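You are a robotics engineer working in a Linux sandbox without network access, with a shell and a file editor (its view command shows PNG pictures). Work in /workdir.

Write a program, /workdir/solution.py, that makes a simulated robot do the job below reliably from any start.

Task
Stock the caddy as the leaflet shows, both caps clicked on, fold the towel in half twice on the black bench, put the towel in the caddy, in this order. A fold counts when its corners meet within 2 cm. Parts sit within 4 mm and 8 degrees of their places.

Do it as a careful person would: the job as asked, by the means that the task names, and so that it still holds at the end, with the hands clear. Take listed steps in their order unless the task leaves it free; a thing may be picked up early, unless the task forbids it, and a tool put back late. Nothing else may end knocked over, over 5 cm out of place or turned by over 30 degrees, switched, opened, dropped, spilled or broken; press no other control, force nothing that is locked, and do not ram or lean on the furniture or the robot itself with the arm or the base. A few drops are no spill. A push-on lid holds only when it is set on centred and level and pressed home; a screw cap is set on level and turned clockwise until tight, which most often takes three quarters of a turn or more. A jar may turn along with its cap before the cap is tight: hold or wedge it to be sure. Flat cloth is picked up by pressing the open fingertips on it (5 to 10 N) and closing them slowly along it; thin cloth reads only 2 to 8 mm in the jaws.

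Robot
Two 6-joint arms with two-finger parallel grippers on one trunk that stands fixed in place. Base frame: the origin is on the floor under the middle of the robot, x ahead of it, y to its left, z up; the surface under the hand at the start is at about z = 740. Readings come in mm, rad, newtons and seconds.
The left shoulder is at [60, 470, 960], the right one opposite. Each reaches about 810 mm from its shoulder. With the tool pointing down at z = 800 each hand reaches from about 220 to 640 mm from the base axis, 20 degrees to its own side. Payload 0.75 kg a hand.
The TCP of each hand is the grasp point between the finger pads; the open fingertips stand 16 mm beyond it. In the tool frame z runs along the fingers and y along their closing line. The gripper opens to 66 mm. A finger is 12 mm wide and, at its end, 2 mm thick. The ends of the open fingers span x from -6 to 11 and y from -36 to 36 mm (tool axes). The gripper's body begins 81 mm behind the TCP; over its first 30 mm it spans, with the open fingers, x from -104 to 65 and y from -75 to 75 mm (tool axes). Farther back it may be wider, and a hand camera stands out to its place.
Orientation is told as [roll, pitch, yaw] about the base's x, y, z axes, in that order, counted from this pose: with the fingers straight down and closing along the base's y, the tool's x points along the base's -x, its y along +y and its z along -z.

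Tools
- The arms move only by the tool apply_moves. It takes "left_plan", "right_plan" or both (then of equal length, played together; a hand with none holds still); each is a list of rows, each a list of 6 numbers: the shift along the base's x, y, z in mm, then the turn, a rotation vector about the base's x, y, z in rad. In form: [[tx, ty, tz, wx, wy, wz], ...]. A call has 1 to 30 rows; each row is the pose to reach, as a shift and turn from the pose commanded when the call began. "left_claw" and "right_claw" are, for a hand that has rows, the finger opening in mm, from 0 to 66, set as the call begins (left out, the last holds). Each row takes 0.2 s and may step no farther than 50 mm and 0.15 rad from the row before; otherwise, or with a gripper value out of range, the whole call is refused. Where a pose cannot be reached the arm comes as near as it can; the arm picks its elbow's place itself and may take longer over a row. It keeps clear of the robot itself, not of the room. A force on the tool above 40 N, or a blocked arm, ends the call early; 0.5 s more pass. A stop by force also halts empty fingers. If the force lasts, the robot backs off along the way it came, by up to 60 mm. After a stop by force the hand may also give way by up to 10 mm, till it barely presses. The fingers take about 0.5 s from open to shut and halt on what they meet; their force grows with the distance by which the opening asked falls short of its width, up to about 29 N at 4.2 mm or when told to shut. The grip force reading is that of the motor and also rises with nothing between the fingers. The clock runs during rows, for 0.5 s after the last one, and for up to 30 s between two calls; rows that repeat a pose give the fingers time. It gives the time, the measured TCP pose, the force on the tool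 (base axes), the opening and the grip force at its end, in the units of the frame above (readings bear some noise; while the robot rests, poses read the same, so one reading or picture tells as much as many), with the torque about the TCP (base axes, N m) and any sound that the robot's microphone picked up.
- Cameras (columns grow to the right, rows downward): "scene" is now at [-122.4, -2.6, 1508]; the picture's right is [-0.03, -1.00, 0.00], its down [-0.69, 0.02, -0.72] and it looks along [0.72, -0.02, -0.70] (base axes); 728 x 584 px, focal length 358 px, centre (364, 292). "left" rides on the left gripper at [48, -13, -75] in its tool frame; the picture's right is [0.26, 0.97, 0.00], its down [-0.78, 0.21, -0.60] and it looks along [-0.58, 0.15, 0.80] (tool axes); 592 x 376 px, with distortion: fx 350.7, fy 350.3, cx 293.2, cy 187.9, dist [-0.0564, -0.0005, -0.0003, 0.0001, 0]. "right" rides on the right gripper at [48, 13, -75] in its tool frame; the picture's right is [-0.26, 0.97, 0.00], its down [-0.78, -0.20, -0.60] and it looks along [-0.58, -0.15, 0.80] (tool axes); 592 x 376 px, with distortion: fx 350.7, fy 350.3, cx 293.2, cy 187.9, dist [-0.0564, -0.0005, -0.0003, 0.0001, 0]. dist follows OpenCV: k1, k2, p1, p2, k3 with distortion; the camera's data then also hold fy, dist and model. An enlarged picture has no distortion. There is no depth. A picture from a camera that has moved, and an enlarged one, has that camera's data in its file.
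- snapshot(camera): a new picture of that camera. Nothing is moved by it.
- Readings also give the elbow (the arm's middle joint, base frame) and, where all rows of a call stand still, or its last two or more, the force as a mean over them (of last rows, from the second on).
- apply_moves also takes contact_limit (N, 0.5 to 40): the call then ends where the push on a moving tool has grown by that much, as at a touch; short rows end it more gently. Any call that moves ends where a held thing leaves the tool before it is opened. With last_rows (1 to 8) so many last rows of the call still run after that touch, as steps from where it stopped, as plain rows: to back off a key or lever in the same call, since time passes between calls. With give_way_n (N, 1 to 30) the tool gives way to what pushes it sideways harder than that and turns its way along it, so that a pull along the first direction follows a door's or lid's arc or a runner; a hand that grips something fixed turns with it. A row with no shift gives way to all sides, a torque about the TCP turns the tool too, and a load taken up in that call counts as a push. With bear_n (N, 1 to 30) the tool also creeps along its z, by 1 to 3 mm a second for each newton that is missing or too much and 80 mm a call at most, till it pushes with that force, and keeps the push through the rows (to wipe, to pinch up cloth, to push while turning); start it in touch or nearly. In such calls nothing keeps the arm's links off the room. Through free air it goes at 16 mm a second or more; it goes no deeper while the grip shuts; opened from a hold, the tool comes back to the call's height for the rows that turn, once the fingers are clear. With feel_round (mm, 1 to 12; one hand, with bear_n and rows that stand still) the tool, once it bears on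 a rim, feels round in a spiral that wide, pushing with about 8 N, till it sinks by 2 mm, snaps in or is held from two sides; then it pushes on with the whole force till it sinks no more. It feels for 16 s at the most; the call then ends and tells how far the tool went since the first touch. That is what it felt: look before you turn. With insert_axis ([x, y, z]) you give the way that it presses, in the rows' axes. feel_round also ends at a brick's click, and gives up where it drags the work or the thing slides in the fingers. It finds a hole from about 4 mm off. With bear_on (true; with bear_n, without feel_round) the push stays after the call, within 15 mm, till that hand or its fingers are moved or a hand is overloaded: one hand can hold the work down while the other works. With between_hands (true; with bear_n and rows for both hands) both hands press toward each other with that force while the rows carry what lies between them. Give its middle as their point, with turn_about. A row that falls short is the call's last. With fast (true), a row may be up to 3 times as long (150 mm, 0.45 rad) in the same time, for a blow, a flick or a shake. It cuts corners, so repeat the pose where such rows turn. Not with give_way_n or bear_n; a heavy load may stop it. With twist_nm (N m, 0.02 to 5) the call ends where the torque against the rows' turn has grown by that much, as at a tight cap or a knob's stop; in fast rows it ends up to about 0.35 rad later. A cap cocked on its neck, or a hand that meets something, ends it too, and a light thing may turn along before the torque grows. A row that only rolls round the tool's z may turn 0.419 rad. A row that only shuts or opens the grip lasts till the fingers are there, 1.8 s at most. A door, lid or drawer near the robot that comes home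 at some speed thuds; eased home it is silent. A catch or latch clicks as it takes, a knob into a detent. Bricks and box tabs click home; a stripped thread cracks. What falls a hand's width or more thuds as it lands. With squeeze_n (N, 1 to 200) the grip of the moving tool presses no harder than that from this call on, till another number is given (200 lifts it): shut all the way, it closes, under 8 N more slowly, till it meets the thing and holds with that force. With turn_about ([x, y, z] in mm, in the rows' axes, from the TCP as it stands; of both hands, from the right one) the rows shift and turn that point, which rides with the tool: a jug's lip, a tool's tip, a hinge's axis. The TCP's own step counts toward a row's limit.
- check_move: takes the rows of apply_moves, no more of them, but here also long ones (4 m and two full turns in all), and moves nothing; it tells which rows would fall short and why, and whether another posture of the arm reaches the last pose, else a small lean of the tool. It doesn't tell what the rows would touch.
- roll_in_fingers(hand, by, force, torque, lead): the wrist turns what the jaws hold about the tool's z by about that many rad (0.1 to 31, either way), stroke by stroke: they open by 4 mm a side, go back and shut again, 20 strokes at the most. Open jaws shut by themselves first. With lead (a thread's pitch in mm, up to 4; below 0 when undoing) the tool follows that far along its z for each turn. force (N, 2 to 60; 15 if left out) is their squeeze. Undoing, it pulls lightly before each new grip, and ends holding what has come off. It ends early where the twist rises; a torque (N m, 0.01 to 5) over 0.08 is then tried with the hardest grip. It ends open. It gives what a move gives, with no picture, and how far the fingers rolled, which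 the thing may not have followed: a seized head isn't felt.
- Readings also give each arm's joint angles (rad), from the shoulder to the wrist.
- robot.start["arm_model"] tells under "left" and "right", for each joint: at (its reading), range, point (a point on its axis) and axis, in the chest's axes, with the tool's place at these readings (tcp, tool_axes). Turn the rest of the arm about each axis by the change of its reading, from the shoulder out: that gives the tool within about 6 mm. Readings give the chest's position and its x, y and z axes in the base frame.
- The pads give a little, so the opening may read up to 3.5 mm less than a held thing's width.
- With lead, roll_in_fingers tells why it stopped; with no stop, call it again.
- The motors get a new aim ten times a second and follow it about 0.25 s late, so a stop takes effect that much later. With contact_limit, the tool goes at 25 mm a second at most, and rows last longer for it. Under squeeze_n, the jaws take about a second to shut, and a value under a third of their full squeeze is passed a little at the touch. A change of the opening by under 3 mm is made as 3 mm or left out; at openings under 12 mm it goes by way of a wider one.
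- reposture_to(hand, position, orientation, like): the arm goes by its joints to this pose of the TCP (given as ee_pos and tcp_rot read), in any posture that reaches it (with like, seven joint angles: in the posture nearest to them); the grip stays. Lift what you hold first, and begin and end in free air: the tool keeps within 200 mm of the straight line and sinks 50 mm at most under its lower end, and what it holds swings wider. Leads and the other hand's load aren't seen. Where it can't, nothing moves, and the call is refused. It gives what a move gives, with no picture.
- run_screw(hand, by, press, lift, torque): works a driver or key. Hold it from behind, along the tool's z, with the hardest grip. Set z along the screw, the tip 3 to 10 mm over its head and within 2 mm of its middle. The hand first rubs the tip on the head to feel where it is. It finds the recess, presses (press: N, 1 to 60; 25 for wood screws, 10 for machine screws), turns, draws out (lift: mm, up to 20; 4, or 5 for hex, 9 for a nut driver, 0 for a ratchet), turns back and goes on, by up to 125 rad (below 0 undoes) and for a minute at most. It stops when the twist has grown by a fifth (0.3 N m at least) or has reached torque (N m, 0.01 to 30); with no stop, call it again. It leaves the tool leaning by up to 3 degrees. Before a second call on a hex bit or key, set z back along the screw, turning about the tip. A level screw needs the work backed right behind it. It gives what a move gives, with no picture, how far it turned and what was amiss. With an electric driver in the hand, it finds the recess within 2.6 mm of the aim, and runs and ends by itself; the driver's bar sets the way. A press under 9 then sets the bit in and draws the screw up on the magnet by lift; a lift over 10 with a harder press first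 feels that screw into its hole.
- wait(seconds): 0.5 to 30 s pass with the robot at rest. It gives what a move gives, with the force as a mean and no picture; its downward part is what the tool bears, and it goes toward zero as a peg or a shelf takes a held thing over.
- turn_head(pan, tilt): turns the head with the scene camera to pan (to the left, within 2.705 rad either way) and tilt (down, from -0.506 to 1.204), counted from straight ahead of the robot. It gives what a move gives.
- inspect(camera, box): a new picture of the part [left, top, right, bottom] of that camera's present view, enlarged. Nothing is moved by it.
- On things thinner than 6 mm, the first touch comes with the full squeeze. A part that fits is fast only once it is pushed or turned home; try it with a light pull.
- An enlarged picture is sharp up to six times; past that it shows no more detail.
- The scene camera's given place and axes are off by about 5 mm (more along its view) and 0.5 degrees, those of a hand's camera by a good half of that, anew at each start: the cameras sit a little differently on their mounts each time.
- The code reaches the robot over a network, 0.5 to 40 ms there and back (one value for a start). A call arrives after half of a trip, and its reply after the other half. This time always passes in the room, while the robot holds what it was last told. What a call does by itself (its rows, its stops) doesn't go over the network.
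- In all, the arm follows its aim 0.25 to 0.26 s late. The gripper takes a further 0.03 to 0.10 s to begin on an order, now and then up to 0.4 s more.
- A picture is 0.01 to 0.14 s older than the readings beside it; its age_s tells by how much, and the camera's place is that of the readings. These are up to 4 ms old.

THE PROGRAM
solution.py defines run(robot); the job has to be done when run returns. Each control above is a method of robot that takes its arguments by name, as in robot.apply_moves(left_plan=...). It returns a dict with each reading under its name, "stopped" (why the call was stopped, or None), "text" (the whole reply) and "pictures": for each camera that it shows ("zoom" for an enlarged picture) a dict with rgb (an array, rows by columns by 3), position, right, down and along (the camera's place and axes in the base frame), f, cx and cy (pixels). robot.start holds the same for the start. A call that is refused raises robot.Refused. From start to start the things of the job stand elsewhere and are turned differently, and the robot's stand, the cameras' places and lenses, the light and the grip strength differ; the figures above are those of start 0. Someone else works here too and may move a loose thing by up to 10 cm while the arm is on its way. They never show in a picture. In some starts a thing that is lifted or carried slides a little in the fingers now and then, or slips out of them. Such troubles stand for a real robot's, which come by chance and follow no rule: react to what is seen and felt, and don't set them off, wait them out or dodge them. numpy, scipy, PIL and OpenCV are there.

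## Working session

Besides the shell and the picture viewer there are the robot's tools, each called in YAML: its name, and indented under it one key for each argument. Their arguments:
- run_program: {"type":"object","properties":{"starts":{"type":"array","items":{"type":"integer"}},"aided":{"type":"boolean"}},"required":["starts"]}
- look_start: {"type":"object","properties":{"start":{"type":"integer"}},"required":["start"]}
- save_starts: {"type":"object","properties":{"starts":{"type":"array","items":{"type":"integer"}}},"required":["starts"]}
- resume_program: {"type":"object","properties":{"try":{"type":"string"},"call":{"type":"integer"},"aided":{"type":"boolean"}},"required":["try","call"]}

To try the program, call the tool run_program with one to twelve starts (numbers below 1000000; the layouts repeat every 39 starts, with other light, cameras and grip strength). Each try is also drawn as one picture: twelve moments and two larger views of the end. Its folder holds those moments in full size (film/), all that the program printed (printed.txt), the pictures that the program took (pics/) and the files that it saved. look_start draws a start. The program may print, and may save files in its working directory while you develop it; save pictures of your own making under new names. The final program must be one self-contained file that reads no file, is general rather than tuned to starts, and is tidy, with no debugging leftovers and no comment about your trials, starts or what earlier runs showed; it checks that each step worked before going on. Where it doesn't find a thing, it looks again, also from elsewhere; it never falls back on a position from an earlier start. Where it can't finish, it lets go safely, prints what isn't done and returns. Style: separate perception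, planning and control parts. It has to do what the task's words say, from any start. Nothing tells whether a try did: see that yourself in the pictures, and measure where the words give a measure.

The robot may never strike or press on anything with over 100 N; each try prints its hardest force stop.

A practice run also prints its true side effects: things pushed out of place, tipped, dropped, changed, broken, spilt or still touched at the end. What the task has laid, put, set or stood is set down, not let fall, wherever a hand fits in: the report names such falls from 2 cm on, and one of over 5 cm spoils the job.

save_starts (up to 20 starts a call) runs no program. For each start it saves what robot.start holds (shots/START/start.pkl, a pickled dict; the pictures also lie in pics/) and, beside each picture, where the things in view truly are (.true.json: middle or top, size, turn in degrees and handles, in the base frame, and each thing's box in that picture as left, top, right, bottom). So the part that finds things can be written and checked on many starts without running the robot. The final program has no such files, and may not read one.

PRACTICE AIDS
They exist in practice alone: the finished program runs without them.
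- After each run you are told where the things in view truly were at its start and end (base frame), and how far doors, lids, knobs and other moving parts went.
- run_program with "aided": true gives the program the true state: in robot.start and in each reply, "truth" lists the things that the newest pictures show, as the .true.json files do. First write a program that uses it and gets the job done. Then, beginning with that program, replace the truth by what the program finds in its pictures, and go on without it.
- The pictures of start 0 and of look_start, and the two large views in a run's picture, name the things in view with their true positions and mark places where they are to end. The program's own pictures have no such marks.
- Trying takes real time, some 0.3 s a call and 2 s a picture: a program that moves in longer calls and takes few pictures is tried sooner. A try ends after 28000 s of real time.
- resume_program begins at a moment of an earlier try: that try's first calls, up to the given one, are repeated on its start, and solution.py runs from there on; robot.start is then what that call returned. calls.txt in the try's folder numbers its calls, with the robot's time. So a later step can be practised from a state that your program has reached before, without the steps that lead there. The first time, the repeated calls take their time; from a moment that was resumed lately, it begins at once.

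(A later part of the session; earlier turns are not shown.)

```bash
cd /workdir; cat src/k_kin.py src/m_plan.py src/p_ctl.py
```

```text
# ======================================================================
# Planning
# ======================================================================

class Chain:
    """Kinematics of one arm, and how its soft joints trail their aim."""

    MOVING = [0, 1, 3, 4, 5, 6]

    def __init__(self, start, side):
        model = start["arm_model"][side]
        origin, axes = np.array(start["chest position"]), np.array(start["chest axes"])
        self.home = np.array(model["at"])[self.MOVING]
        self.limits = np.array(model["range"])[self.MOVING]
        self.points = np.array(model["point"])[self.MOVING] @ axes + origin
        self.axes = [unit(a) for a in np.array(model["axis"])[self.MOVING] @ axes]
        self.tcp = np.array(model["tcp"]) @ axes + origin
        self.tool = turn(turn_of((np.array(model["tool_axes"]) @ axes).T))
        self.shoulder = self.points[1]
        self.hand_length = norm(self.tcp - self.points[4])
        self.length = norm(self.points[2] - self.shoulder) + norm(self.points[4] - self.points[2])

    def stretch(self, position, rotation):
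        """How far the wrist is from the shoulder at this pose, as a share of the arm's length."""
        return norm(position - self.hand_length * rotation[:, 2] - self.shoulder) / self.length

    def least_lean(self, point):
        """How far the tool has to lean away from the shoulder to reach a point with ease."""
        leans, offset = np.arange(-0.3, 1.2, 0.02), point - self.shoulder
        wrist = np.hypot(norm(offset[:2]) - self.hand_length * np.sin(leans), offset[2] + self.hand_length * np.cos(leans))
        return min(leans[wrist < 0.95 * self.length], default=np.inf)

    def outward(self, point):
        return heading(point - self.shoulder)

    def forward(self, joints):
        """TCP, tool axes and Jacobian at these joint angles."""
        rot, shift, points, axes = np.eye(3), np.zeros(3), [], []
        for point, axis, angle in zip(self.points, self.axes, joints - self.home):
            points.append(rot @ point + shift)
            axes.append(rot @ axis)
            step = turn(axis * angle)
            shift = shift + rot @ (point - step @ point)
            rot = rot @ step
        tcp, axes = rot @ self.tcp + shift, np.array(axes)
        return tcp, rot @ self.tool, np.vstack([np.cross(axes, tcp - np.array(points)).T, axes.T])

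    def inverse(self, position, rotation, joints):
        """Joint angles for a pose, found from a nearby posture."""
        joints = np.array(joints, float)
        outward = position - self.hand_length * rotation[:, 2] - self.shoulder
        position = position - outward * max(0.0, 1 - 0.992 * self.length / norm(outward))
        for _ in range(25):
            tcp, axes, jacobian = self.forward(joints)
            error = np.r_[position - tcp, 200 * turn_of(rotation @ axes.T)]
            if np.abs(error).max() < 0.03:
                break
            jacobian[3:] *= 200
            step = np.linalg.solve(jacobian.T @ jacobian + 25 * np.eye(6), jacobian.T @ error)
            joints = np.clip(joints + step * min(1.0, 0.4 / np.abs(step).max()), *self.limits.T)
        return joints

    def trailing(self, position):
        """Per joint: its sag under gravity, and half the width of its friction band."""
        radius = norm((position - self.shoulder)[:2])
        sag = vec(0, 1.5 + 0.036 * radius, 9.5, 0, 1.5, 0)
        band = vec(4.5, 0.5 + 0.024 * radius, 8.5, 2.5, 2.0, 4.0)
        return sag / 1000, band / 1000


STAND_FRONT, STAND_TOP = 190.0, 835.0
FULL_STRETCH = 0.968


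def fingertip(rotation):
    """From the TCP to the lowest point between the fingertips."""
    return rotation @ vec(2.5 + 5.5 * np.clip(-6 * rotation[2, 0], -1, 1), 0, 16)


def hand_points(opening):
    """Points on the fingers, the gripper's body and the cameras, in the tool frame."""
    points = []
    for z in (16, 11, 5, -3, -13, -25, -40, -55, -70):
        back, front = np.interp(z, [-70, -55, 16], [-20, -30, -3]), np.interp(z, [-70, -55, -20, 16], [20, 27, 16, 8])
        for y in (opening / 2, opening / 2 + np.interp(z, [-42, 16], [25, 2])):
            points += [(x, side * y, z) for x in (back, (back + front) / 2, front) for side in (-1, 1)]
    points += [(x, y, -81) for x in (-40, -5, 30) for y in range(-75, 76, 25)]
    points += [(x, y, z) for x, z in ((52, -72), (62, -76), (66, -86), (52, -100), (38, -86)) for y in (-25, 0, 25)]
    points += [(x, y, -88) for x in (-104, -75) for y in (-21, 21)]
    return np.array(points, float)


def part_points(kind, foot):
    return foot + edge_ring(np.zeros(3), kind.solid.radius, 12)[:, :3]


class Obstacles:
    """What stands on the bench, as upright posts."""

    def __init__(self):
        self.posts = np.zeros((0, 4))

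    def add(self, tops, radius):
        tops = np.reshape(tops, (-1, 3))
        self.posts = np.vstack([self.posts, np.c_[tops, np.full(len(tops), radius)]])

    def add_part(self, kind, foot):
        for cloud in kind.solid.clouds:
            self.add(foot + cloud[:, 2].max() * UP, np.linalg.norm(cloud[:, :2], axis=1).max())

    def add_caddy(self, pose):
        self.add(pose(RIM_EDGES[::4, :3]), 6.0)
        self.add(pose([WELL, THICK_PEG, THIN_PEG]), 38.0)
        self.add(pose([at_height(THICK_PEG, 88), at_height(THIN_PEG, 110)]), 20.0)

    def add_towel(self, towel, near):
        spots = at_height(near, towel.top) + grid(64, 64, 0, step=4.0)
        self.add([spot for spot in spots if 2 < towel.depth(spot) < 36], 3.0)

    def shift(self, by):
        self.posts[:, :3] += by

    def clearance(self, points):
        """The least distance of these points from the posts and the robot's stand."""
        middle = points.mean(0)[:2]
        span = np.linalg.norm(points[:, :2] - middle, axis=1).max()
        posts = self.posts[np.linalg.norm(self.posts[:, :2] - middle, axis=1) < span + 70]
        points = points[points[:, 2] < STAND_TOP + 40]
        aside = np.linalg.norm(points[:, None, :2] - posts[:, :2], axis=2) - posts[:, 3]
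        gaps = np.r_[np.c_[aside.ravel(), (points[:, None, 2] - posts[:, 2]).ravel()],
                     points[:, ::2] - [STAND_FRONT, STAND_TOP]]
        return float(np.min(np.linalg.norm(np.maximum(gaps, 0), axis=1) + np.minimum(gaps.max(1), 0), initial=30.0))


class Grasp:
    """How the hand stands to a part that it takes; shift moves the grip off the part's middle."""

    def __init__(self, kind, yaw, lean, shift=0.0):
        self.kind, self.yaw, self.lean, self.shift = kind, yaw, lean, shift
        self.rotation = tool_axes(yaw, lean)
        self.opening = min(66.0, kind.width + 16)
        pad = self.rotation @ vec(2, 0, 9 if kind.solid.height < 30 else 4)
        self.offset = at_height(shift * along(yaw) - pad, kind.tips - fingertip(self.rotation)[2])
        self.near = max(20.0, kind.solid.height + 8 - kind.tips)
        self.hover = max(self.near + 15, 76 - kind.tips)

    def tcp(self, foot, rise=0.0):
        """The TCP at a part with this foot, drawn back along the fingers till it is higher by rise."""
        return foot + self.offset + rise * self.rotation[:, 2] / self.rotation[2, 2]

    def clearance(self, foot, obstacles):
        hand = hand_points(self.opening) @ self.rotation.T
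        body = hand[hand @ self.rotation[:, 2] < -60] + self.offset
        return min(body[:, 2].min() - 6, obstacles.clearance(np.vstack([hand + self.tcp(foot, rise) for rise in (0, 15, 30, 50)])))

    def stretch(self, chain, foot):
        return max(chain.stretch(self.tcp(foot, rise), self.rotation) for rise in (0, self.hover))


def plan_grasps(chain, kind, foot, obstacles, onward, shifts=(0.0,)):
    """Grasps that are in reach and clear, the best first; onward(lean) is a lean's cost for what follows."""
    outward, options = chain.outward(foot), []
    for lean in np.arange(-10, 28) * 0.04:
        for swing in np.radians(np.arange(-105, 106, 7.5)):
            for shift in shifts:
                cost = abs(lean) + onward(lean) + 0.2 * abs(swing) + 0.03 * abs(shift)
                options.append((cost, outward + swing, lean, shift))
    ranked, best = [], np.inf
    for cost, *shape in sorted(options):
        if cost >= best + 0.4 or cost == np.inf:
            break
        grasp = Grasp(kind, *shape)
        stretch = grasp.stretch(chain, foot)
        if stretch < FULL_STRETCH:
            clearance = grasp.clearance(foot, obstacles)
            if clearance > 2:
                cost += 0.006 * max(0.0, 14 - clearance) ** 2 + 8 * max(0.0, stretch - 0.95)
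                ranked.append((cost, len(ranked), grasp))
                best = min(ranked)[0]
    return [grasp for _, _, grasp in sorted(ranked)]


class Relay:
    """The spots on the towel where one hand can leave a part for the other."""

    def __init__(self, giver, taker, towel, obstacles):
        spots = [spot for spot in towel.middle + grid(200, 200, 0, step=12.0) if towel.depth(spot) > 50]
        self.spots = [spot for spot in spots if spot[0] > STAND_FRONT + 90
                      and obstacles.clearance(spot + edge_ring(20 * UP, 45, 10)[:, :3]) > 18]
        if not self.spots:
            raise Failure("there is no room on the towel to pass a part on")
        self.leans = np.array([[arm.chain.least_lean(arm.offset(spot) + 10 * UP) for spot in self.spots]
                               for arm in (giver, taker)]).clip(-1, 2)

    def costs(self, lean):
        giving, taking = self.leans
        return 10 * np.maximum(giving - lean, 0) + 1.3 * np.maximum(taking, 0) + 0.05 * np.maximum(giving - lean, taking)

    def cost(self, lean):
        return float(self.costs(lean).min())

    def spot(self, lean):
        return self.spots[int(np.argmin(self.costs(lean)))]


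def plan_carry(kind, start, goal, obstacles):
    """The lowest level at which a part's foot gets from one place to another.

    start and goal each give the part's foot and the tool's Pose.
    """
    (foot, tool), (end, end_tool) = start, goal
    hand = tool(hand_points(kind.width)) - foot
    swing = turn_of(end_tool.axes @ tool.axes.T)
    lowest = max(foot[2], end[2]) + 18
    for level in np.arange(lowest, BENCH + 140, 10.0):
        shares = np.linspace(0, 1, 2 + int(norm(end - foot) / 15))
        feet = [at_height(foot + share * (end - foot), level) for share in shares]
        if all(obstacles.clearance(np.vstack([part_points(kind, at), hand @ turn(share * swing).T + at])) > 10
               for at, share in zip(feet, shares)):
            return level
    return BENCH + 140


# ======================================================================
# Control
# ======================================================================

class Arm:
    """One arm's state: what it reads and what it was told."""

    def __init__(self, rig, side):
        self.rig, self.side = rig, side
        self.chain = Chain(rig.readings, side)
        self.aim = None
        self.aim_known = False
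        self.offset = Offset()
        self.held = None

    def read(self, name):
        return self.rig.readings[f"{self.side}_{name}"]

    @property
    def opening(self):
        return self.read("opening")

    def pose(self):
        rotation = Rotation.from_euler("xyz", self.read("tcp_rot")).as_matrix() @ TOOL_DOWN
        return np.array(self.read("ee_pos"), float), rotation

    def joints(self):
        return self.chain.inverse(*self.pose(), np.array(self.read("joint angles"))[Chain.MOVING])

    def guess_aim(self, pushing=0.0):
        """Reckon the commanded pose anew, after the robot changed it by itself."""
        position = self.pose()[0]
        joints = self.joints() - self.chain.trailing(position)[0]
        position, rotation, _ = self.chain.forward(joints)
        self.aim, self.aim_known = (position - pushing * UP, rotation), False

    def aims_for(self, poses):
        """Commands that bring the tool through these poses despite sag and friction."""
        joints = self.joints()
        sag, band = self.chain.trailing(self.pose()[0])
        lag = joints - self.chain.inverse(*self.aim, joints)
        drag = np.clip((sag - lag) / band, -1, 1)
        rest = lag - (sag - band * drag)
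        aims = []
        for position, rotation in poses:
            target = self.chain.inverse(position, rotation, joints)
            drag = np.clip(drag + (target - joints) / 0.003, -1, 1)
            if self.aim_known:
                rest = rest * np.exp(-np.abs(target - joints) / 0.05)
            sag, band = self.chain.trailing(position)
            aims.append(self.chain.forward(target - (sag - band * drag) - rest)[:2])
            joints = target
        return aims


class Rig:
    """The robot's controls, in absolute poses."""

    def __init__(self, robot):
        self.robot, self.readings = robot, robot.start
        self.calls = 0  # dev
        self.arms = {side: Arm(self, side) for side in SIDES}
        self.left, self.right = self.arms["left"], self.arms["right"]
        for arm in self.arms.values():
            arm.guess_aim()

    def call(self, control, **arguments):
        reply = getattr(self.robot, control)(**arguments)
        if "left_ee_pos" in reply:
            self.readings = reply
        dev_call(self, control, arguments, reply)  # dev
        return reply

    def anchor(self, arm):
        """Make the commanded pose known again. The hand must be in free air."""
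        if arm.aim_known:
            return
        position, rotation = arm.aim
        angles = Rotation.from_matrix(rotation @ TOOL_DOWN).as_euler("xyz")
        try:
            reply = self.call("reposture_to", hand=arm.side, position=position.tolist(),
                              orientation=angles.tolist(), like=arm.read("joint angles"))
            arm.aim_known = not reply["stopped"]
        except self.robot.Refused:
            pass

    def can_reach(self, arm, poses):
        rows = [np.r_[position - arm.aim[0], turn_of(rotation @ arm.aim[1].T)].tolist() for position, rotation in poses]
        reply = self.call("check_move", **{f"{arm.side}_plan": rows})
        dev_log("check", reply["text"][:200])  # dev
        return "fall short" not in reply["text"]

    def send(self, aims, **options):
        """Play commanded poses, a list for each arm, in calls of 30 rows at the most."""
        count = len(next(iter(aims.values())))
        for first in range(0, count, 30):
            plans = {}
            for arm, poses in aims.items():
                plans[f"{arm.side}_plan"] = [
                    np.r_[position - arm.aim[0], turn_of(rotation @ arm.aim[1].T)].tolist()
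                    for position, rotation in poses[first:first + 30]]
            reply = self.call("apply_moves", **plans, **options)
            for arm, poses in aims.items():
                arm.aim = poses[min(first + 30, count) - 1]
                if reply["stopped"]:
                    arm.aim, arm.aim_known = arm.pose(), False
                elif "bear_n" in options or f"{arm.side} hand out of reach" in reply["text"]:
                    arm.guess_aim(options.get("bear_n", 0.0))
            if reply["stopped"] or not all(arm.aim is poses[min(first + 30, count) - 1] for arm, poses in aims.items()):
                break
        return reply

    def follow(self, paths, speed=150.0, **options):
        """Move one or both tools through waypoints, starting and ending gently."""
        routes = {arm: [arm.pose()] + list(path) for arm, path in paths.items()}
        lengths = np.max([[max(norm(b[0] - a[0]), 270 * norm(turn_of(b[1] @ a[1].T)), 1e-3)
                           for a, b in zip(route, route[1:])] for route in routes.values()], axis=0)
        marks = np.r_[0, np.cumsum(lengths)]
        stations, done = [], 0.0
        while done < marks[-1]:
            done = min(marks[-1], done + min(0.2 * speed, 8 + done, 4 + 0.5 * (marks[-1] - done)))
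            stations.append(done)
        aims = {}
        for arm, route in routes.items():
            poses = []
            for station in stations:
                i = min(np.searchsorted(marks, station) - 1, len(lengths) - 1)
                share, (p, r), (q, s) = (station - marks[i]) / lengths[i], route[i], route[i + 1]
                poses.append((p + share * (q - p), turn(share * turn_of(s @ r.T)) @ r))
            aims[arm] = arm.aims_for(poses)
        return self.send(split_long_steps(aims), **options)

    def travel(self, paths, speed=240.0, **options):
        """Follow waypoints through free air."""
        reply = self.follow(paths, speed, **options)
        if reply["stopped"]:
            raise Failure(f"a move was cut short ({reply['stopped']})")

    def move(self, arm, position, rotation=None, **options):
        rotation = arm.pose()[1] if rotation is None else rotation
        return self.follow({arm: [(position, rotation)]}, **options)

    def settle(self, targets, within=1.5, tries=4):
        """Nudge the tools till their readings are at the targets; tells the error left."""
        for attempt in range(tries + 1):
            errors = {arm: max(norm(p - arm.pose()[0]), 100 * norm(turn_of(r @ arm.pose()[1].T)))
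                      for arm, (p, r) in targets.items()}
            astray = {arm: [targets[arm]] for arm in targets if errors[arm] > within}
            if not astray or attempt == tries:
                break
            self.travel(astray)
        dev_log("settled", attempt, list(errors.values()))  # dev
        return max(errors.values())

    def stay(self, arms, rows=1, **options):
        return self.send({arm: [arm.aim] * rows for arm in arms}, **options)

    def claw(self, arms, opening, rows=1, **options):
        return self.stay(arms, rows, **{f"{arm.side}_claw": float(opening) for arm in arms}, **options)


def split_long_steps(aims):
    """Put in rows wherever a step between commanded poses is too long for one row."""
    result = {arm: [] for arm in aims}
    last = {arm: arm.aim for arm in aims}
    for row in zip(*aims.values()):
        steps = {arm: (p - last[arm][0], turn_of(r @ last[arm][1].T)) for arm, (p, r) in zip(aims, row)}
        count = 1 + int(max(max(norm(shift) / 48, norm(w) / 0.14) for shift, w in steps.values()))
        for arm, (shift, w) in steps.items():
            p, r = last[arm]
            result[arm] += [(p + shift * k / count, turn(w * k / count) @ r) for k in range(1, count + 1)]
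            last[arm] = result[arm][-1]
    return result
```

```bash
cd /workdir; cat src/q_parts.py
```

```text
DOWN = [0.0, 0.0, -1.0]
PARK = vec(340, 480, 1030)
HAND_SLACK = (0.04, 8, 6)


class Held:
    """A part in the jaws: its kind, and its pose in the tool frame."""

    def __init__(self, kind, pose):
        self.kind, self.pose = kind, pose

    def tcp(self, foot, rotation):
        return foot - rotation @ self.pose.origin

    def upright(self, rotation):
        """These tool axes, tilted so that the part stands upright."""
        return turn_between(rotation @ self.pose.axes[:, 2], UP) @ rotation


class Hands:
    """Taking parts up and setting them down, guided by the hand cameras."""

    def __init__(self, rig, eyes):
        self.rig, self.eyes = rig, eyes

    def rise(self, arm, level):
        """Waypoints that lift the fingertips to a level, if they are below it."""
        position, rotation = arm.pose()
        short = level - (position + fingertip(rotation))[2]
        if short <= 0:
            return []
        position = position + short * UP
        slack = max(0.0, arm.chain.stretch(position, rotation) - 0.96) * arm.chain.length
        return [(position - slack * along(arm.chain.outward(position)), rotation)]

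    def park(self, *arms):
        paths = {arm: self.rise(arm, BENCH + 125) + [(PARK * [1, SIDES[arm.side], 1], TOOL_DOWN)] for arm in arms}
        for arm, path in paths.items():
            if norm(arm.pose()[0] - path[-1][0]) > 25:
                self.rig.travel({arm: path})
            self.rig.anchor(arm)

    def go_over(self, arm, position, rotation, level, **options):
        """Go to a pose from above, the fingertips at this level or higher on the way."""
        over = at_height(position, max(position[2], level - fingertip(rotation)[2]))
        self.rig.travel({arm: self.rise(arm, level) + [(over, rotation), (position, rotation)]}, **options)

    def choose(self, arm, grasps, foot):
        """The first grasp that the robot can take up without meeting itself."""
        for grasp in grasps[:12]:
            poses = [(grasp.tcp(foot, rise), grasp.rotation) for rise in (grasp.hover, 0)]
            if foot[0] > STAND_FRONT + 130 or self.rig.can_reach(arm, poses):
                return grasp
        raise Failure("there is no clear way to grip it")

    def look(self, arm, kind, covered):
        view = self.eyes.hand(arm)
        if covered:
            hide_towel(view)
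        return view

    def sight(self, arm, kind, foot, covered=False):
        sighting = fit_part(self.look(arm, kind, covered), kind, Pose(foot), (20, 20, 4), HAND_SLACK)
        dev_part("sight", arm, sighting, foot)  # dev
        if not sighting.sure:
            raise Failure(f"the {kind.name} is not where it was")
        return sighting.foot

    def find_below(self, arm, kind, foot, covered):
        """The part nearest to where it is expected, or None."""
        view = self.look(arm, kind, covered)
        guesses = [foot] + [other.foot for other in find_parts(view, kind, lambda point: foot[2])]
        for guess in sorted(guesses, key=lambda guess: norm(guess - foot)):
            sighting = fit_part(view, kind, Pose(guess), (24, 24, 4), HAND_SLACK)
            dev_part("below", arm, sighting, foot)  # dev
            if sighting.sure and norm(sighting.foot - foot) < 130:
                return at_height(sighting.foot, foot[2] + np.clip(sighting.foot[2] - foot[2], -3, 3))
        raise Failure(f"the {kind.name} is not where it was")

    def reach_for(self, arm, part, plan, level, covered):
        """Bring the open hand to rest just over a part, following it if it is moved."""
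        kind, seen, foot = part.kind, part.foot, arm.offset(part.foot)
        for _ in range(5):
            planned = foot
            grasp = self.choose(arm, plan(seen, foot), foot)
            dev_log("grasp", arm.side, kind.name, seen, "yaw", grasp.yaw, "lean", grasp.lean, "shift", grasp.shift)  # dev
            self.go_over(arm, grasp.tcp(foot, grasp.hover), grasp.rotation, level, **{f"{arm.side}_claw": grasp.opening})
            foot = self.find_below(arm, kind, foot, covered)
            for _ in range(6):
                if norm(foot - planned) > 32 or grasp.stretch(arm.chain, foot) > FULL_STRETCH + 0.002:
                    break
                self.rig.travel({arm: [(grasp.tcp(foot, grasp.near), grasp.rotation)]}, 120)
                self.rig.settle({arm: (grasp.tcp(foot, grasp.near), grasp.rotation)}, 2.5, 2)
                before, foot = foot, self.find_below(arm, kind, foot, covered)
                if norm((foot - before)[:2]) < 3.5:
                    return grasp, foot
            if norm(foot - planned) > 32:
                seen = seen + (foot - planned) * [1, 1, 0]
        raise Failure(f"the {kind.name} does not keep still")

    def grip(self, arm, part, plan, level, covered=False):
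        """Shut the fingers on a part; plan(foot as seen, foot as read) gives the grasps to choose from."""
        kind = part.kind
        grasp, foot = self.reach_for(arm, part, plan, level, covered)
        for _ in range(3):
            self.rig.travel({arm: [(grasp.tcp(foot), grasp.rotation)]}, 80)
            self.rig.settle({arm: (grasp.tcp(foot), grasp.rotation)}, 2.0, 1)
            foot = self.sight(arm, kind, foot, covered)
            miss = grasp.tcp(foot) - arm.pose()[0]
            dev_log("miss", miss)  # dev
            if norm(miss) > 14:
                raise Failure(f"the {kind.name} moved away from the fingers")
            if norm(miss[:2]) < 3 and abs(miss[2]) < 2:
                break
        arm.offset.learn(part.foot, foot)
        self.rig.claw([arm], 0, squeeze_n=200)
        if not -9 < arm.opening - kind.width < 4:
            self.rig.claw([arm], grasp.opening)
            raise Failure(f"the fingers did not close on the {kind.name}")
        in_hand = Pose(*arm.pose()).inverse() @ Pose(foot)
        arm.held = Held(kind, in_hand.shifted([0, -in_hand(kind.tips * UP)[1], 0]))
        return grasp

    def check_hold(self, arm, view):
        """See how the part now sits in the jaws."""
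        held = arm.held
        if arm.opening < held.kind.width - 12:
            raise Failure(f"the {held.kind.name} slipped from the fingers")
        sighting = fit_part(view, held.kind, view.tool @ held.pose, (8, 2, 10), (0.06, 4, 4))
        dev_held(arm, view, sighting)  # dev
        if sighting.sure:
            held.pose = view.tool.inverse() @ sighting.pose
        return view.tool @ held.pose

    def carry(self, arm, goal, rotation, obstacles):
        """Lift the held part and carry it, as low as may be, to over a goal."""
        held, tool = arm.held, Pose(*arm.pose())
        foot = tool(held.pose.origin)
        level = plan_carry(held.kind, (foot, tool), (goal, Pose(held.tcp(goal, rotation), rotation)), obstacles)
        dev_log("carry at", level - BENCH)  # dev
        self.rig.travel({arm: [(held.tcp(at_height(foot, level), tool.axes), tool.axes),
                               (held.tcp(at_height(goal, level), rotation), rotation)]}, 180)

    def set_down(self, arm, spot, rotation):
        """Stand the held part on the spot below and let go; gives where it stands."""
        self.check_hold(arm, self.eyes.hand(arm))
        if (Pose(*arm.pose()) @ arm.held.pose).tilt > 0.12:
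            rotation = arm.held.upright(rotation)
        self.rig.travel({arm: [(arm.held.tcp(spot + 10 * UP, rotation), rotation)]}, 100)
        self.rig.move(arm, arm.held.tcp(spot - UP, rotation), rotation, speed=50)
        return self.let_go(arm)

    def let_go(self, arm, skew=np.eye(3)):
        """Open the fingers, centre them about the part and draw them off it; gives where it stands."""
        held, arm.held = arm.held, None
        kind = held.kind
        position, rotation = arm.pose()
        guess = Pose(position + skew @ rotation @ held.pose.origin)
        self.rig.claw([arm], min(66, kind.width + 16))
        view = self.eyes.hand(arm, skew)
        sighting = fit_part(view, kind, guess, (8, 8, 6), HAND_SLACK)
        dev_part("let go", arm, sighting, guess.origin)  # dev
        foot = sighting.foot if sighting.sure else guess.origin
        position = view.tool.origin + view.tool.axes[:, 1] * view.tool.inverse()(foot + kind.tips * UP)[1]
        back = rotation[:, 2] / rotation[2, 2] * 0.5 + UP * 0.5
        clear = foot[2] + kind.solid.height + 12 - (position + fingertip(rotation))[2]
        self.rig.travel({arm: [(position + 2 * UP, rotation), (position + max(clear, 15) * back, rotation)]}, 80)
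        self.rig.anchor(arm)
        return foot if sighting.sure else None


class Stocker:
    """Fills the caddy's seats."""

    def __init__(self, rig, eyes, hands):
        self.rig, self.eyes, self.hands = rig, eyes, hands
        self.filled = []
        self.caddy = self.towel = self.arm = self.helper = None
        self.parts = []
        self.skew = None
        self.caddy_read = self.caddy_then = None

    # ---- looking over the bench

    def bench_view(self):
        return self.eyes.scene(vec(STAND_FRONT, -600, BENCH), vec(860, 600, BENCH + 60))

    def find_caddy(self, view):
        """The caddy's pose as the scene camera sees it."""
        guesses = guess_caddy(view)
        if guesses:
            close = self.eyes.around(guesses[0](38 * along(0)), 190, 100)
            guesses = guess_caddy(close) + [self.caddy] * (self.caddy is not None)
            best = max((fit_caddy(close, self.filled, guess, THICK_PEG / 4, 24, (0.002, 0.06, 10, 0.1))
                        for guess in guesses), key=lambda sighting: sighting.quality, default=None)
            dev_caddy("scene caddy", best)  # dev
            if best and best.quality > 0.5:
                return best.pose
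        raise Failure("the caddy is not to be seen")

    def ground(self, point):
        """The height that a part at this point stands on; None where no part can be."""
        x, y, _ = self.caddy.inverse()(point)
        if min(arm.chain.least_lean(point) for arm in self.rig.arms.values()) > 1.15 or point[0] < STAND_FRONT:
            return None
        if abs(x) < TRAY_HALF[0] and abs(y) < TRAY_HALF[1]:
            return BENCH + TRAY_FLOOR
        if 0 < x < 200 and abs(y) < 108:
            return BENCH + RIM
        if x > 270 and abs(y) < 300:
            return None
        return self.towel.top if self.towel.depth(point) > 20 else BENCH

    def hide_filled(self, view, caddy):
        for seat in self.filled:
            hide_part(view, seat.kind, Pose(caddy(seat.foot)))

    def survey(self):
        """Find the caddy, the towel and the loose parts."""
        self.hands.park(*self.rig.arms.values())
        view = self.bench_view()
        self.towel, self.caddy = Towel(view), self.find_caddy(view)
        self.arm, self.helper = sorted(self.rig.arms.values(), key=lambda arm: norm(arm.chain.shoulder - self.caddy.origin))
        self.hide_filled(view, self.caddy)
        wanted = [seat.kind for seat in LEAFLET if seat not in self.filled]
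        self.candidates = {kind: find_parts(view, kind, self.ground) for kind in set(wanted)}
        self.parts = [part for kind, found in self.candidates.items() for part in found[:wanted.count(kind)]]
        dev_log("survey", *[x for p in self.parts for x in (p.kind.name, p.foot, p.quality)])  # dev

    def pick_out(self, kind):
        """The part of this kind to take next, seen from close; and that view."""
        likely = sorted((part for part in self.parts if part.kind is kind), key=lambda part: self.arm.chain.least_lean(part.foot))
        for rough in likely + [other for other in self.candidates[kind][:5] if other not in likely]:
            view = self.eyes.around(rough.foot, 85)
            part = fit_part(view, kind, rough.pose, (10, 10, 0), (0.01, 8, 0.1))
            dev_part("scene", None, part, rough.foot)  # dev
            if not part.sure and -30 < self.towel.depth(part.foot) < 25:
                bare = copy.deepcopy(view)
                hide_towel(bare)
                part = fit_part(bare, kind, rough.pose, (10, 10, 0), (0.01, 8, 0.1))
                dev_part("scene, bare", None, part, rough.foot)  # dev
            if part.sure or part.quality > 0.35:
                self.parts = [other for other in self.parts if other is not rough]
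                return part, view
        raise Failure(f"the {kind.name} is not to be seen")

    def obstacles(self):
        obstacles = Obstacles()
        obstacles.add_caddy(self.caddy)
        for part in self.parts:
            obstacles.add_part(part.kind, part.foot)
        return obstacles

    def planner(self, arm, kind, onward, towel, shifts=(0.0,)):
        def plan(seen, foot):
            obstacles = self.obstacles()
            if seen[2] < towel.top - 3:
                obstacles.add_towel(towel, seen)
            obstacles.shift(foot - seen)
            return plan_grasps(arm.chain, kind, foot, obstacles, onward, shifts)
        return plan

    # ---- bringing a part within reach

    def is_covered(self, part, view):
        """Whether the towel's edge lies on a part."""
        if part.foot[2] > BENCH + 3 or part.kind.solid.height > 30 or self.towel.depth(part.foot) < -45:
            return False
        top = part.foot + edge_ring(part.kind.solid.height * UP, part.kind.solid.radius - 4, 36)[:, :3]
        return view.sample(towel_tint(view), view.project(top)[:, None]).sum() > 1.5

    def uncover(self, part, view):
        """Draw a part out from under the towel's edge."""
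        arm = min(self.rig.arms.values(), key=lambda arm: arm.chain.least_lean(part.foot))
        edge = Towel(view, base=part.foot[2] + part.kind.solid.height)
        plan = self.planner(arm, part.kind, lambda lean: 0.0, edge, (0, -7, 7, -12, 12, -16, 16, -20, 20))
        grasp = self.hands.grip(arm, part, plan, BENCH + 76, covered=True)
        obstacles, radius = self.obstacles(), part.kind.solid.radius
        ways = [55 * along(angle) for angle in np.radians(np.arange(0, 360, 15))]
        way = max(ways, key=lambda way: min(-self.towel.depth(part.foot + way) - radius,
                                            obstacles.clearance(part_points(part.kind, part.foot + way))))
        self.rig.travel({arm: [(arm.pose()[0] + way + UP, grasp.rotation)]}, 40)
        self.hands.let_go(arm)

    def pass_on(self, part):
        """The far hand stands the part on the towel, where the other one can take it."""
        arm = self.helper
        onward = Relay(arm, self.arm, self.towel, self.obstacles()).cost
        grasp = self.hands.grip(arm, part, self.planner(arm, part.kind, onward, self.towel), BENCH + 76)
        relay = Relay(arm, self.arm, self.towel, self.obstacles())
        spot = arm.offset(relay.spot(grasp.lean))
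        rotation = tool_axes(arm.chain.outward(spot), grasp.lean)
        dev_log("relay", spot, "lean", grasp.lean)  # dev
        self.hands.carry(arm, spot, rotation, self.obstacles())
        stood = self.hands.set_down(arm, spot, rotation)
        self.hands.park(arm)
        if stood is not None:
            seen = fit_part(self.eyes.around(relay.spot(grasp.lean), 85), part.kind, Pose(relay.spot(grasp.lean)),
                            (24, 24, 0), (0.01, 8, 0.1))
            dev_part("scene", None, seen, relay.spot(grasp.lean))  # dev
            if seen.sure:
                arm.offset.learn(seen.foot, stood)

    # ---- putting a part on its seat

    def inspect(self):
        """Look at the caddy with the empty hand; gives that view."""
        arm = self.arm
        guess = self.caddy_by_arm()
        position = guess(at_height(THICK_PEG - [70, 0, 0], 148))
        rotation = tool_axes(arm.chain.outward(position), max(0.1, arm.chain.least_lean(position)))
        self.hands.go_over(arm, position, rotation, BENCH + 125, **{f"{arm.side}_claw": 66.0})
        first = self.skew is None
        skew = np.eye(3) if first else self.skew
        view = self.eyes.hand(arm, skew)
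        sighting = fit_caddy(view, self.filled, guess, THICK_PEG, 36 if first else 24,
                             (0.06, 0.06, 12, 8) if first else (0.02, 0.05, 10, 4))
        dev_caddy("hand caddy", sighting, guess)  # dev
        if sighting.share < 0.65:
            raise Failure("the hand camera does not make out the caddy")
        if first:
            fix = turn(heading(self.caddy.axes[:, 0]) * UP) @ sighting.pose.axes.T
        else:
            fix = turn_between(sighting.pose.axes[:, 2], UP)
        self.skew = fix @ skew
        self.caddy_read = sighting.pose.turned(fix, view.tool.origin)
        self.track_caddy()
        self.caddy_then = self.caddy
        dev_log("skew", np.degrees(turn_of(self.skew)), "caddy", self.caddy_read.origin)  # dev
        return view, sighting.pose

    def track_caddy(self):
        """Follow the caddy with the scene camera, past the hand."""
        view = self.eyes.around(self.caddy(38 * along(0)), 230, 100)
        for span in (12, 110):
            sighting = fit_caddy(view, self.filled, self.caddy, THICK_PEG / 4, span, (0.002, 0.05, 10, 0.1))
            dev_caddy("track", sighting)  # dev
            if sighting.share > 0.58 and sighting.contrast > 0.65:
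                self.caddy = sighting.pose
                return

    def caddy_by_arm(self):
        """The caddy's pose in the stocking arm's readings."""
        if self.caddy_read is None:
            return Pose(self.arm.offset(self.caddy.origin), self.caddy.axes)
        shift = self.caddy(THICK_PEG) - self.caddy_then(THICK_PEG)
        swing = wrap(heading(self.caddy.axes[:, 0]) - heading(self.caddy_then.axes[:, 0]))
        if norm(shift[:2]) < 2 and abs(swing) < 0.015:
            return self.caddy_read
        return self.caddy_read.turned(turn(swing * UP), self.caddy_read(THICK_PEG)).shifted(shift * [1, 1, 0])

    def aim_at(self, seat, caddy, height, rotation):
        """The pose, as the arm reads it, that holds the part upright at this height over its seat."""
        rotation = self.arm.held.upright(rotation)
        return self.arm.held.tcp(caddy(at_height(seat.foot, height)), rotation), self.skew.T @ rotation

    def line_up(self, seat, rotation):
        """Bring the held part over its seat by the hand camera; gives the caddy's pose."""
        arm, caddy = self.arm, self.caddy_by_arm()
        for attempt in range(4):
            target = self.aim_at(seat, caddy, seat.top + 7, rotation)
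            self.rig.travel({arm: [target]}, 100)
            self.rig.settle({arm: target}, 1.0, 3)
            view = self.eyes.hand(arm, self.skew)
            part = self.hands.check_hold(arm, view)
            hide_part(view, seat.kind, part)
            sighting = fit_caddy(view, self.filled, caddy, at_height(seat.foot, seat.top), 8, (0.004, 0.02, 4, 1.5))
            dev_caddy("above", sighting, caddy)  # dev
            if sighting.share > 0.72:
                caddy = sighting.pose
            miss = caddy.inverse()(part.origin) - seat.foot
            dev_log("line up miss", miss, "tilt", np.degrees(part.tilt)); dev_true(seat)  # dev
            if norm(miss[:2]) < 1.3 and part.tilt < 0.04:
                break
        return caddy

    def lower(self, seat, caddy, rotation):
        """Slide the part down onto its seat, feeling for the way where it catches."""
        arm, said = self.arm, ""
        for height in sorted({max(seat.foot[2] - 1, seat.top - depth) for depth in (9, 17, 99)}, reverse=True):
            position, axes = self.aim_at(seat, caddy, height, rotation)
            if position[2] > arm.pose()[0][2]:
                continue
            reply = self.rig.move(arm, position, axes, speed=50)
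            said += reply["text"]
            lag = arm.pose()[0] - position
            dev_log("lower", height, "lag", lag)  # dev
            if lag[2] > 5.5:
                before = arm.pose()[0]
                said += self.rig.stay([arm], 4, bear_n=8, insert_axis=DOWN, feel_round=5)["text"]
                if before[2] - arm.pose()[0][2] < 1.5:
                    raise Failure(f"the {seat.kind.name} does not go on")
                caddy = caddy.shifted((arm.pose()[0] - position) * [1, 1, 0])
        return said

    def click(self, said):
        """Press a cap home."""
        for feel in ({}, {"feel_round": 4}):
            if "snap" not in said:
                said += self.rig.stay([self.arm], 8, bear_n=22, insert_axis=DOWN, **feel)["text"]
        if "snap" not in said:
            raise Failure("the cap does not click")

    def put_in(self, seat, part):
        arm = self.arm
        place = self.caddy(at_height(seat.foot, seat.top + 15))
        least = max(arm.chain.least_lean(place), arm.chain.least_lean(self.caddy(seat.foot) + 15 * UP)) + 0.06
        plan = self.planner(arm, seat.kind, lambda lean: 0.0 if lean >= least else np.inf, self.towel)
        grasp = self.hands.grip(arm, part, plan, BENCH + (76 if part.foot[1] * SIDES[arm.side] < 150 else 125))
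        rotation = tool_axes(arm.chain.outward(place), grasp.lean)
        before = self.caddy_by_arm()(at_height(seat.foot - [85, 0, 0], RIM))
        self.hands.carry(arm, before, rotation, self.obstacles())
        self.hands.check_hold(arm, self.eyes.hand(arm))
        self.track_caddy()
        before = self.caddy_by_arm()(at_height(seat.foot - [70, 0, 0], seat.top + 16))
        self.rig.travel({arm: [(arm.held.tcp(before, rotation), rotation),
                               self.aim_at(seat, self.caddy_by_arm(), seat.top + 16, rotation)]}, 150)
        caddy = self.line_up(seat, rotation)
        said = self.lower(seat, caddy, rotation)
        if seat.kind is CAP:
            self.click(said)
        self.hands.let_go(arm, self.skew)
        dev_true(seat)  # dev

    def is_seated(self, seat):
        self.filled.append(seat)
        try:
            view, caddy = self.inspect()
        finally:
            self.filled.pop()
        sighting = fit_part(view, seat.kind, caddy @ Pose(seat.foot), (4, 4, 8), (0.03, 3, 3))
        placed = caddy.inverse() @ sighting.pose
        miss = placed.origin - seat.foot
        dev_log("RES seated", seat.kind.name[:3], miss, np.degrees(placed.tilt), sighting.share, sighting.contrast)  # dev
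        return sighting.quality > 0.2 and norm(miss[:2]) < 5 and abs(miss[2]) < 4.5

    def advance(self, seat):
        """One step toward filling a seat."""
        self.survey()
        if self.caddy_read is None:
            self.inspect()
            self.hands.park(self.arm)
        part, view = self.pick_out(seat.kind)
        if self.is_covered(part, view):
            self.uncover(part, view)
        elif self.arm.chain.least_lean(part.foot + 10 * UP) > 0.55:
            self.pass_on(part)
        else:
            self.put_in(seat, part)
            if self.is_seated(seat):
                self.filled.append(seat)
```

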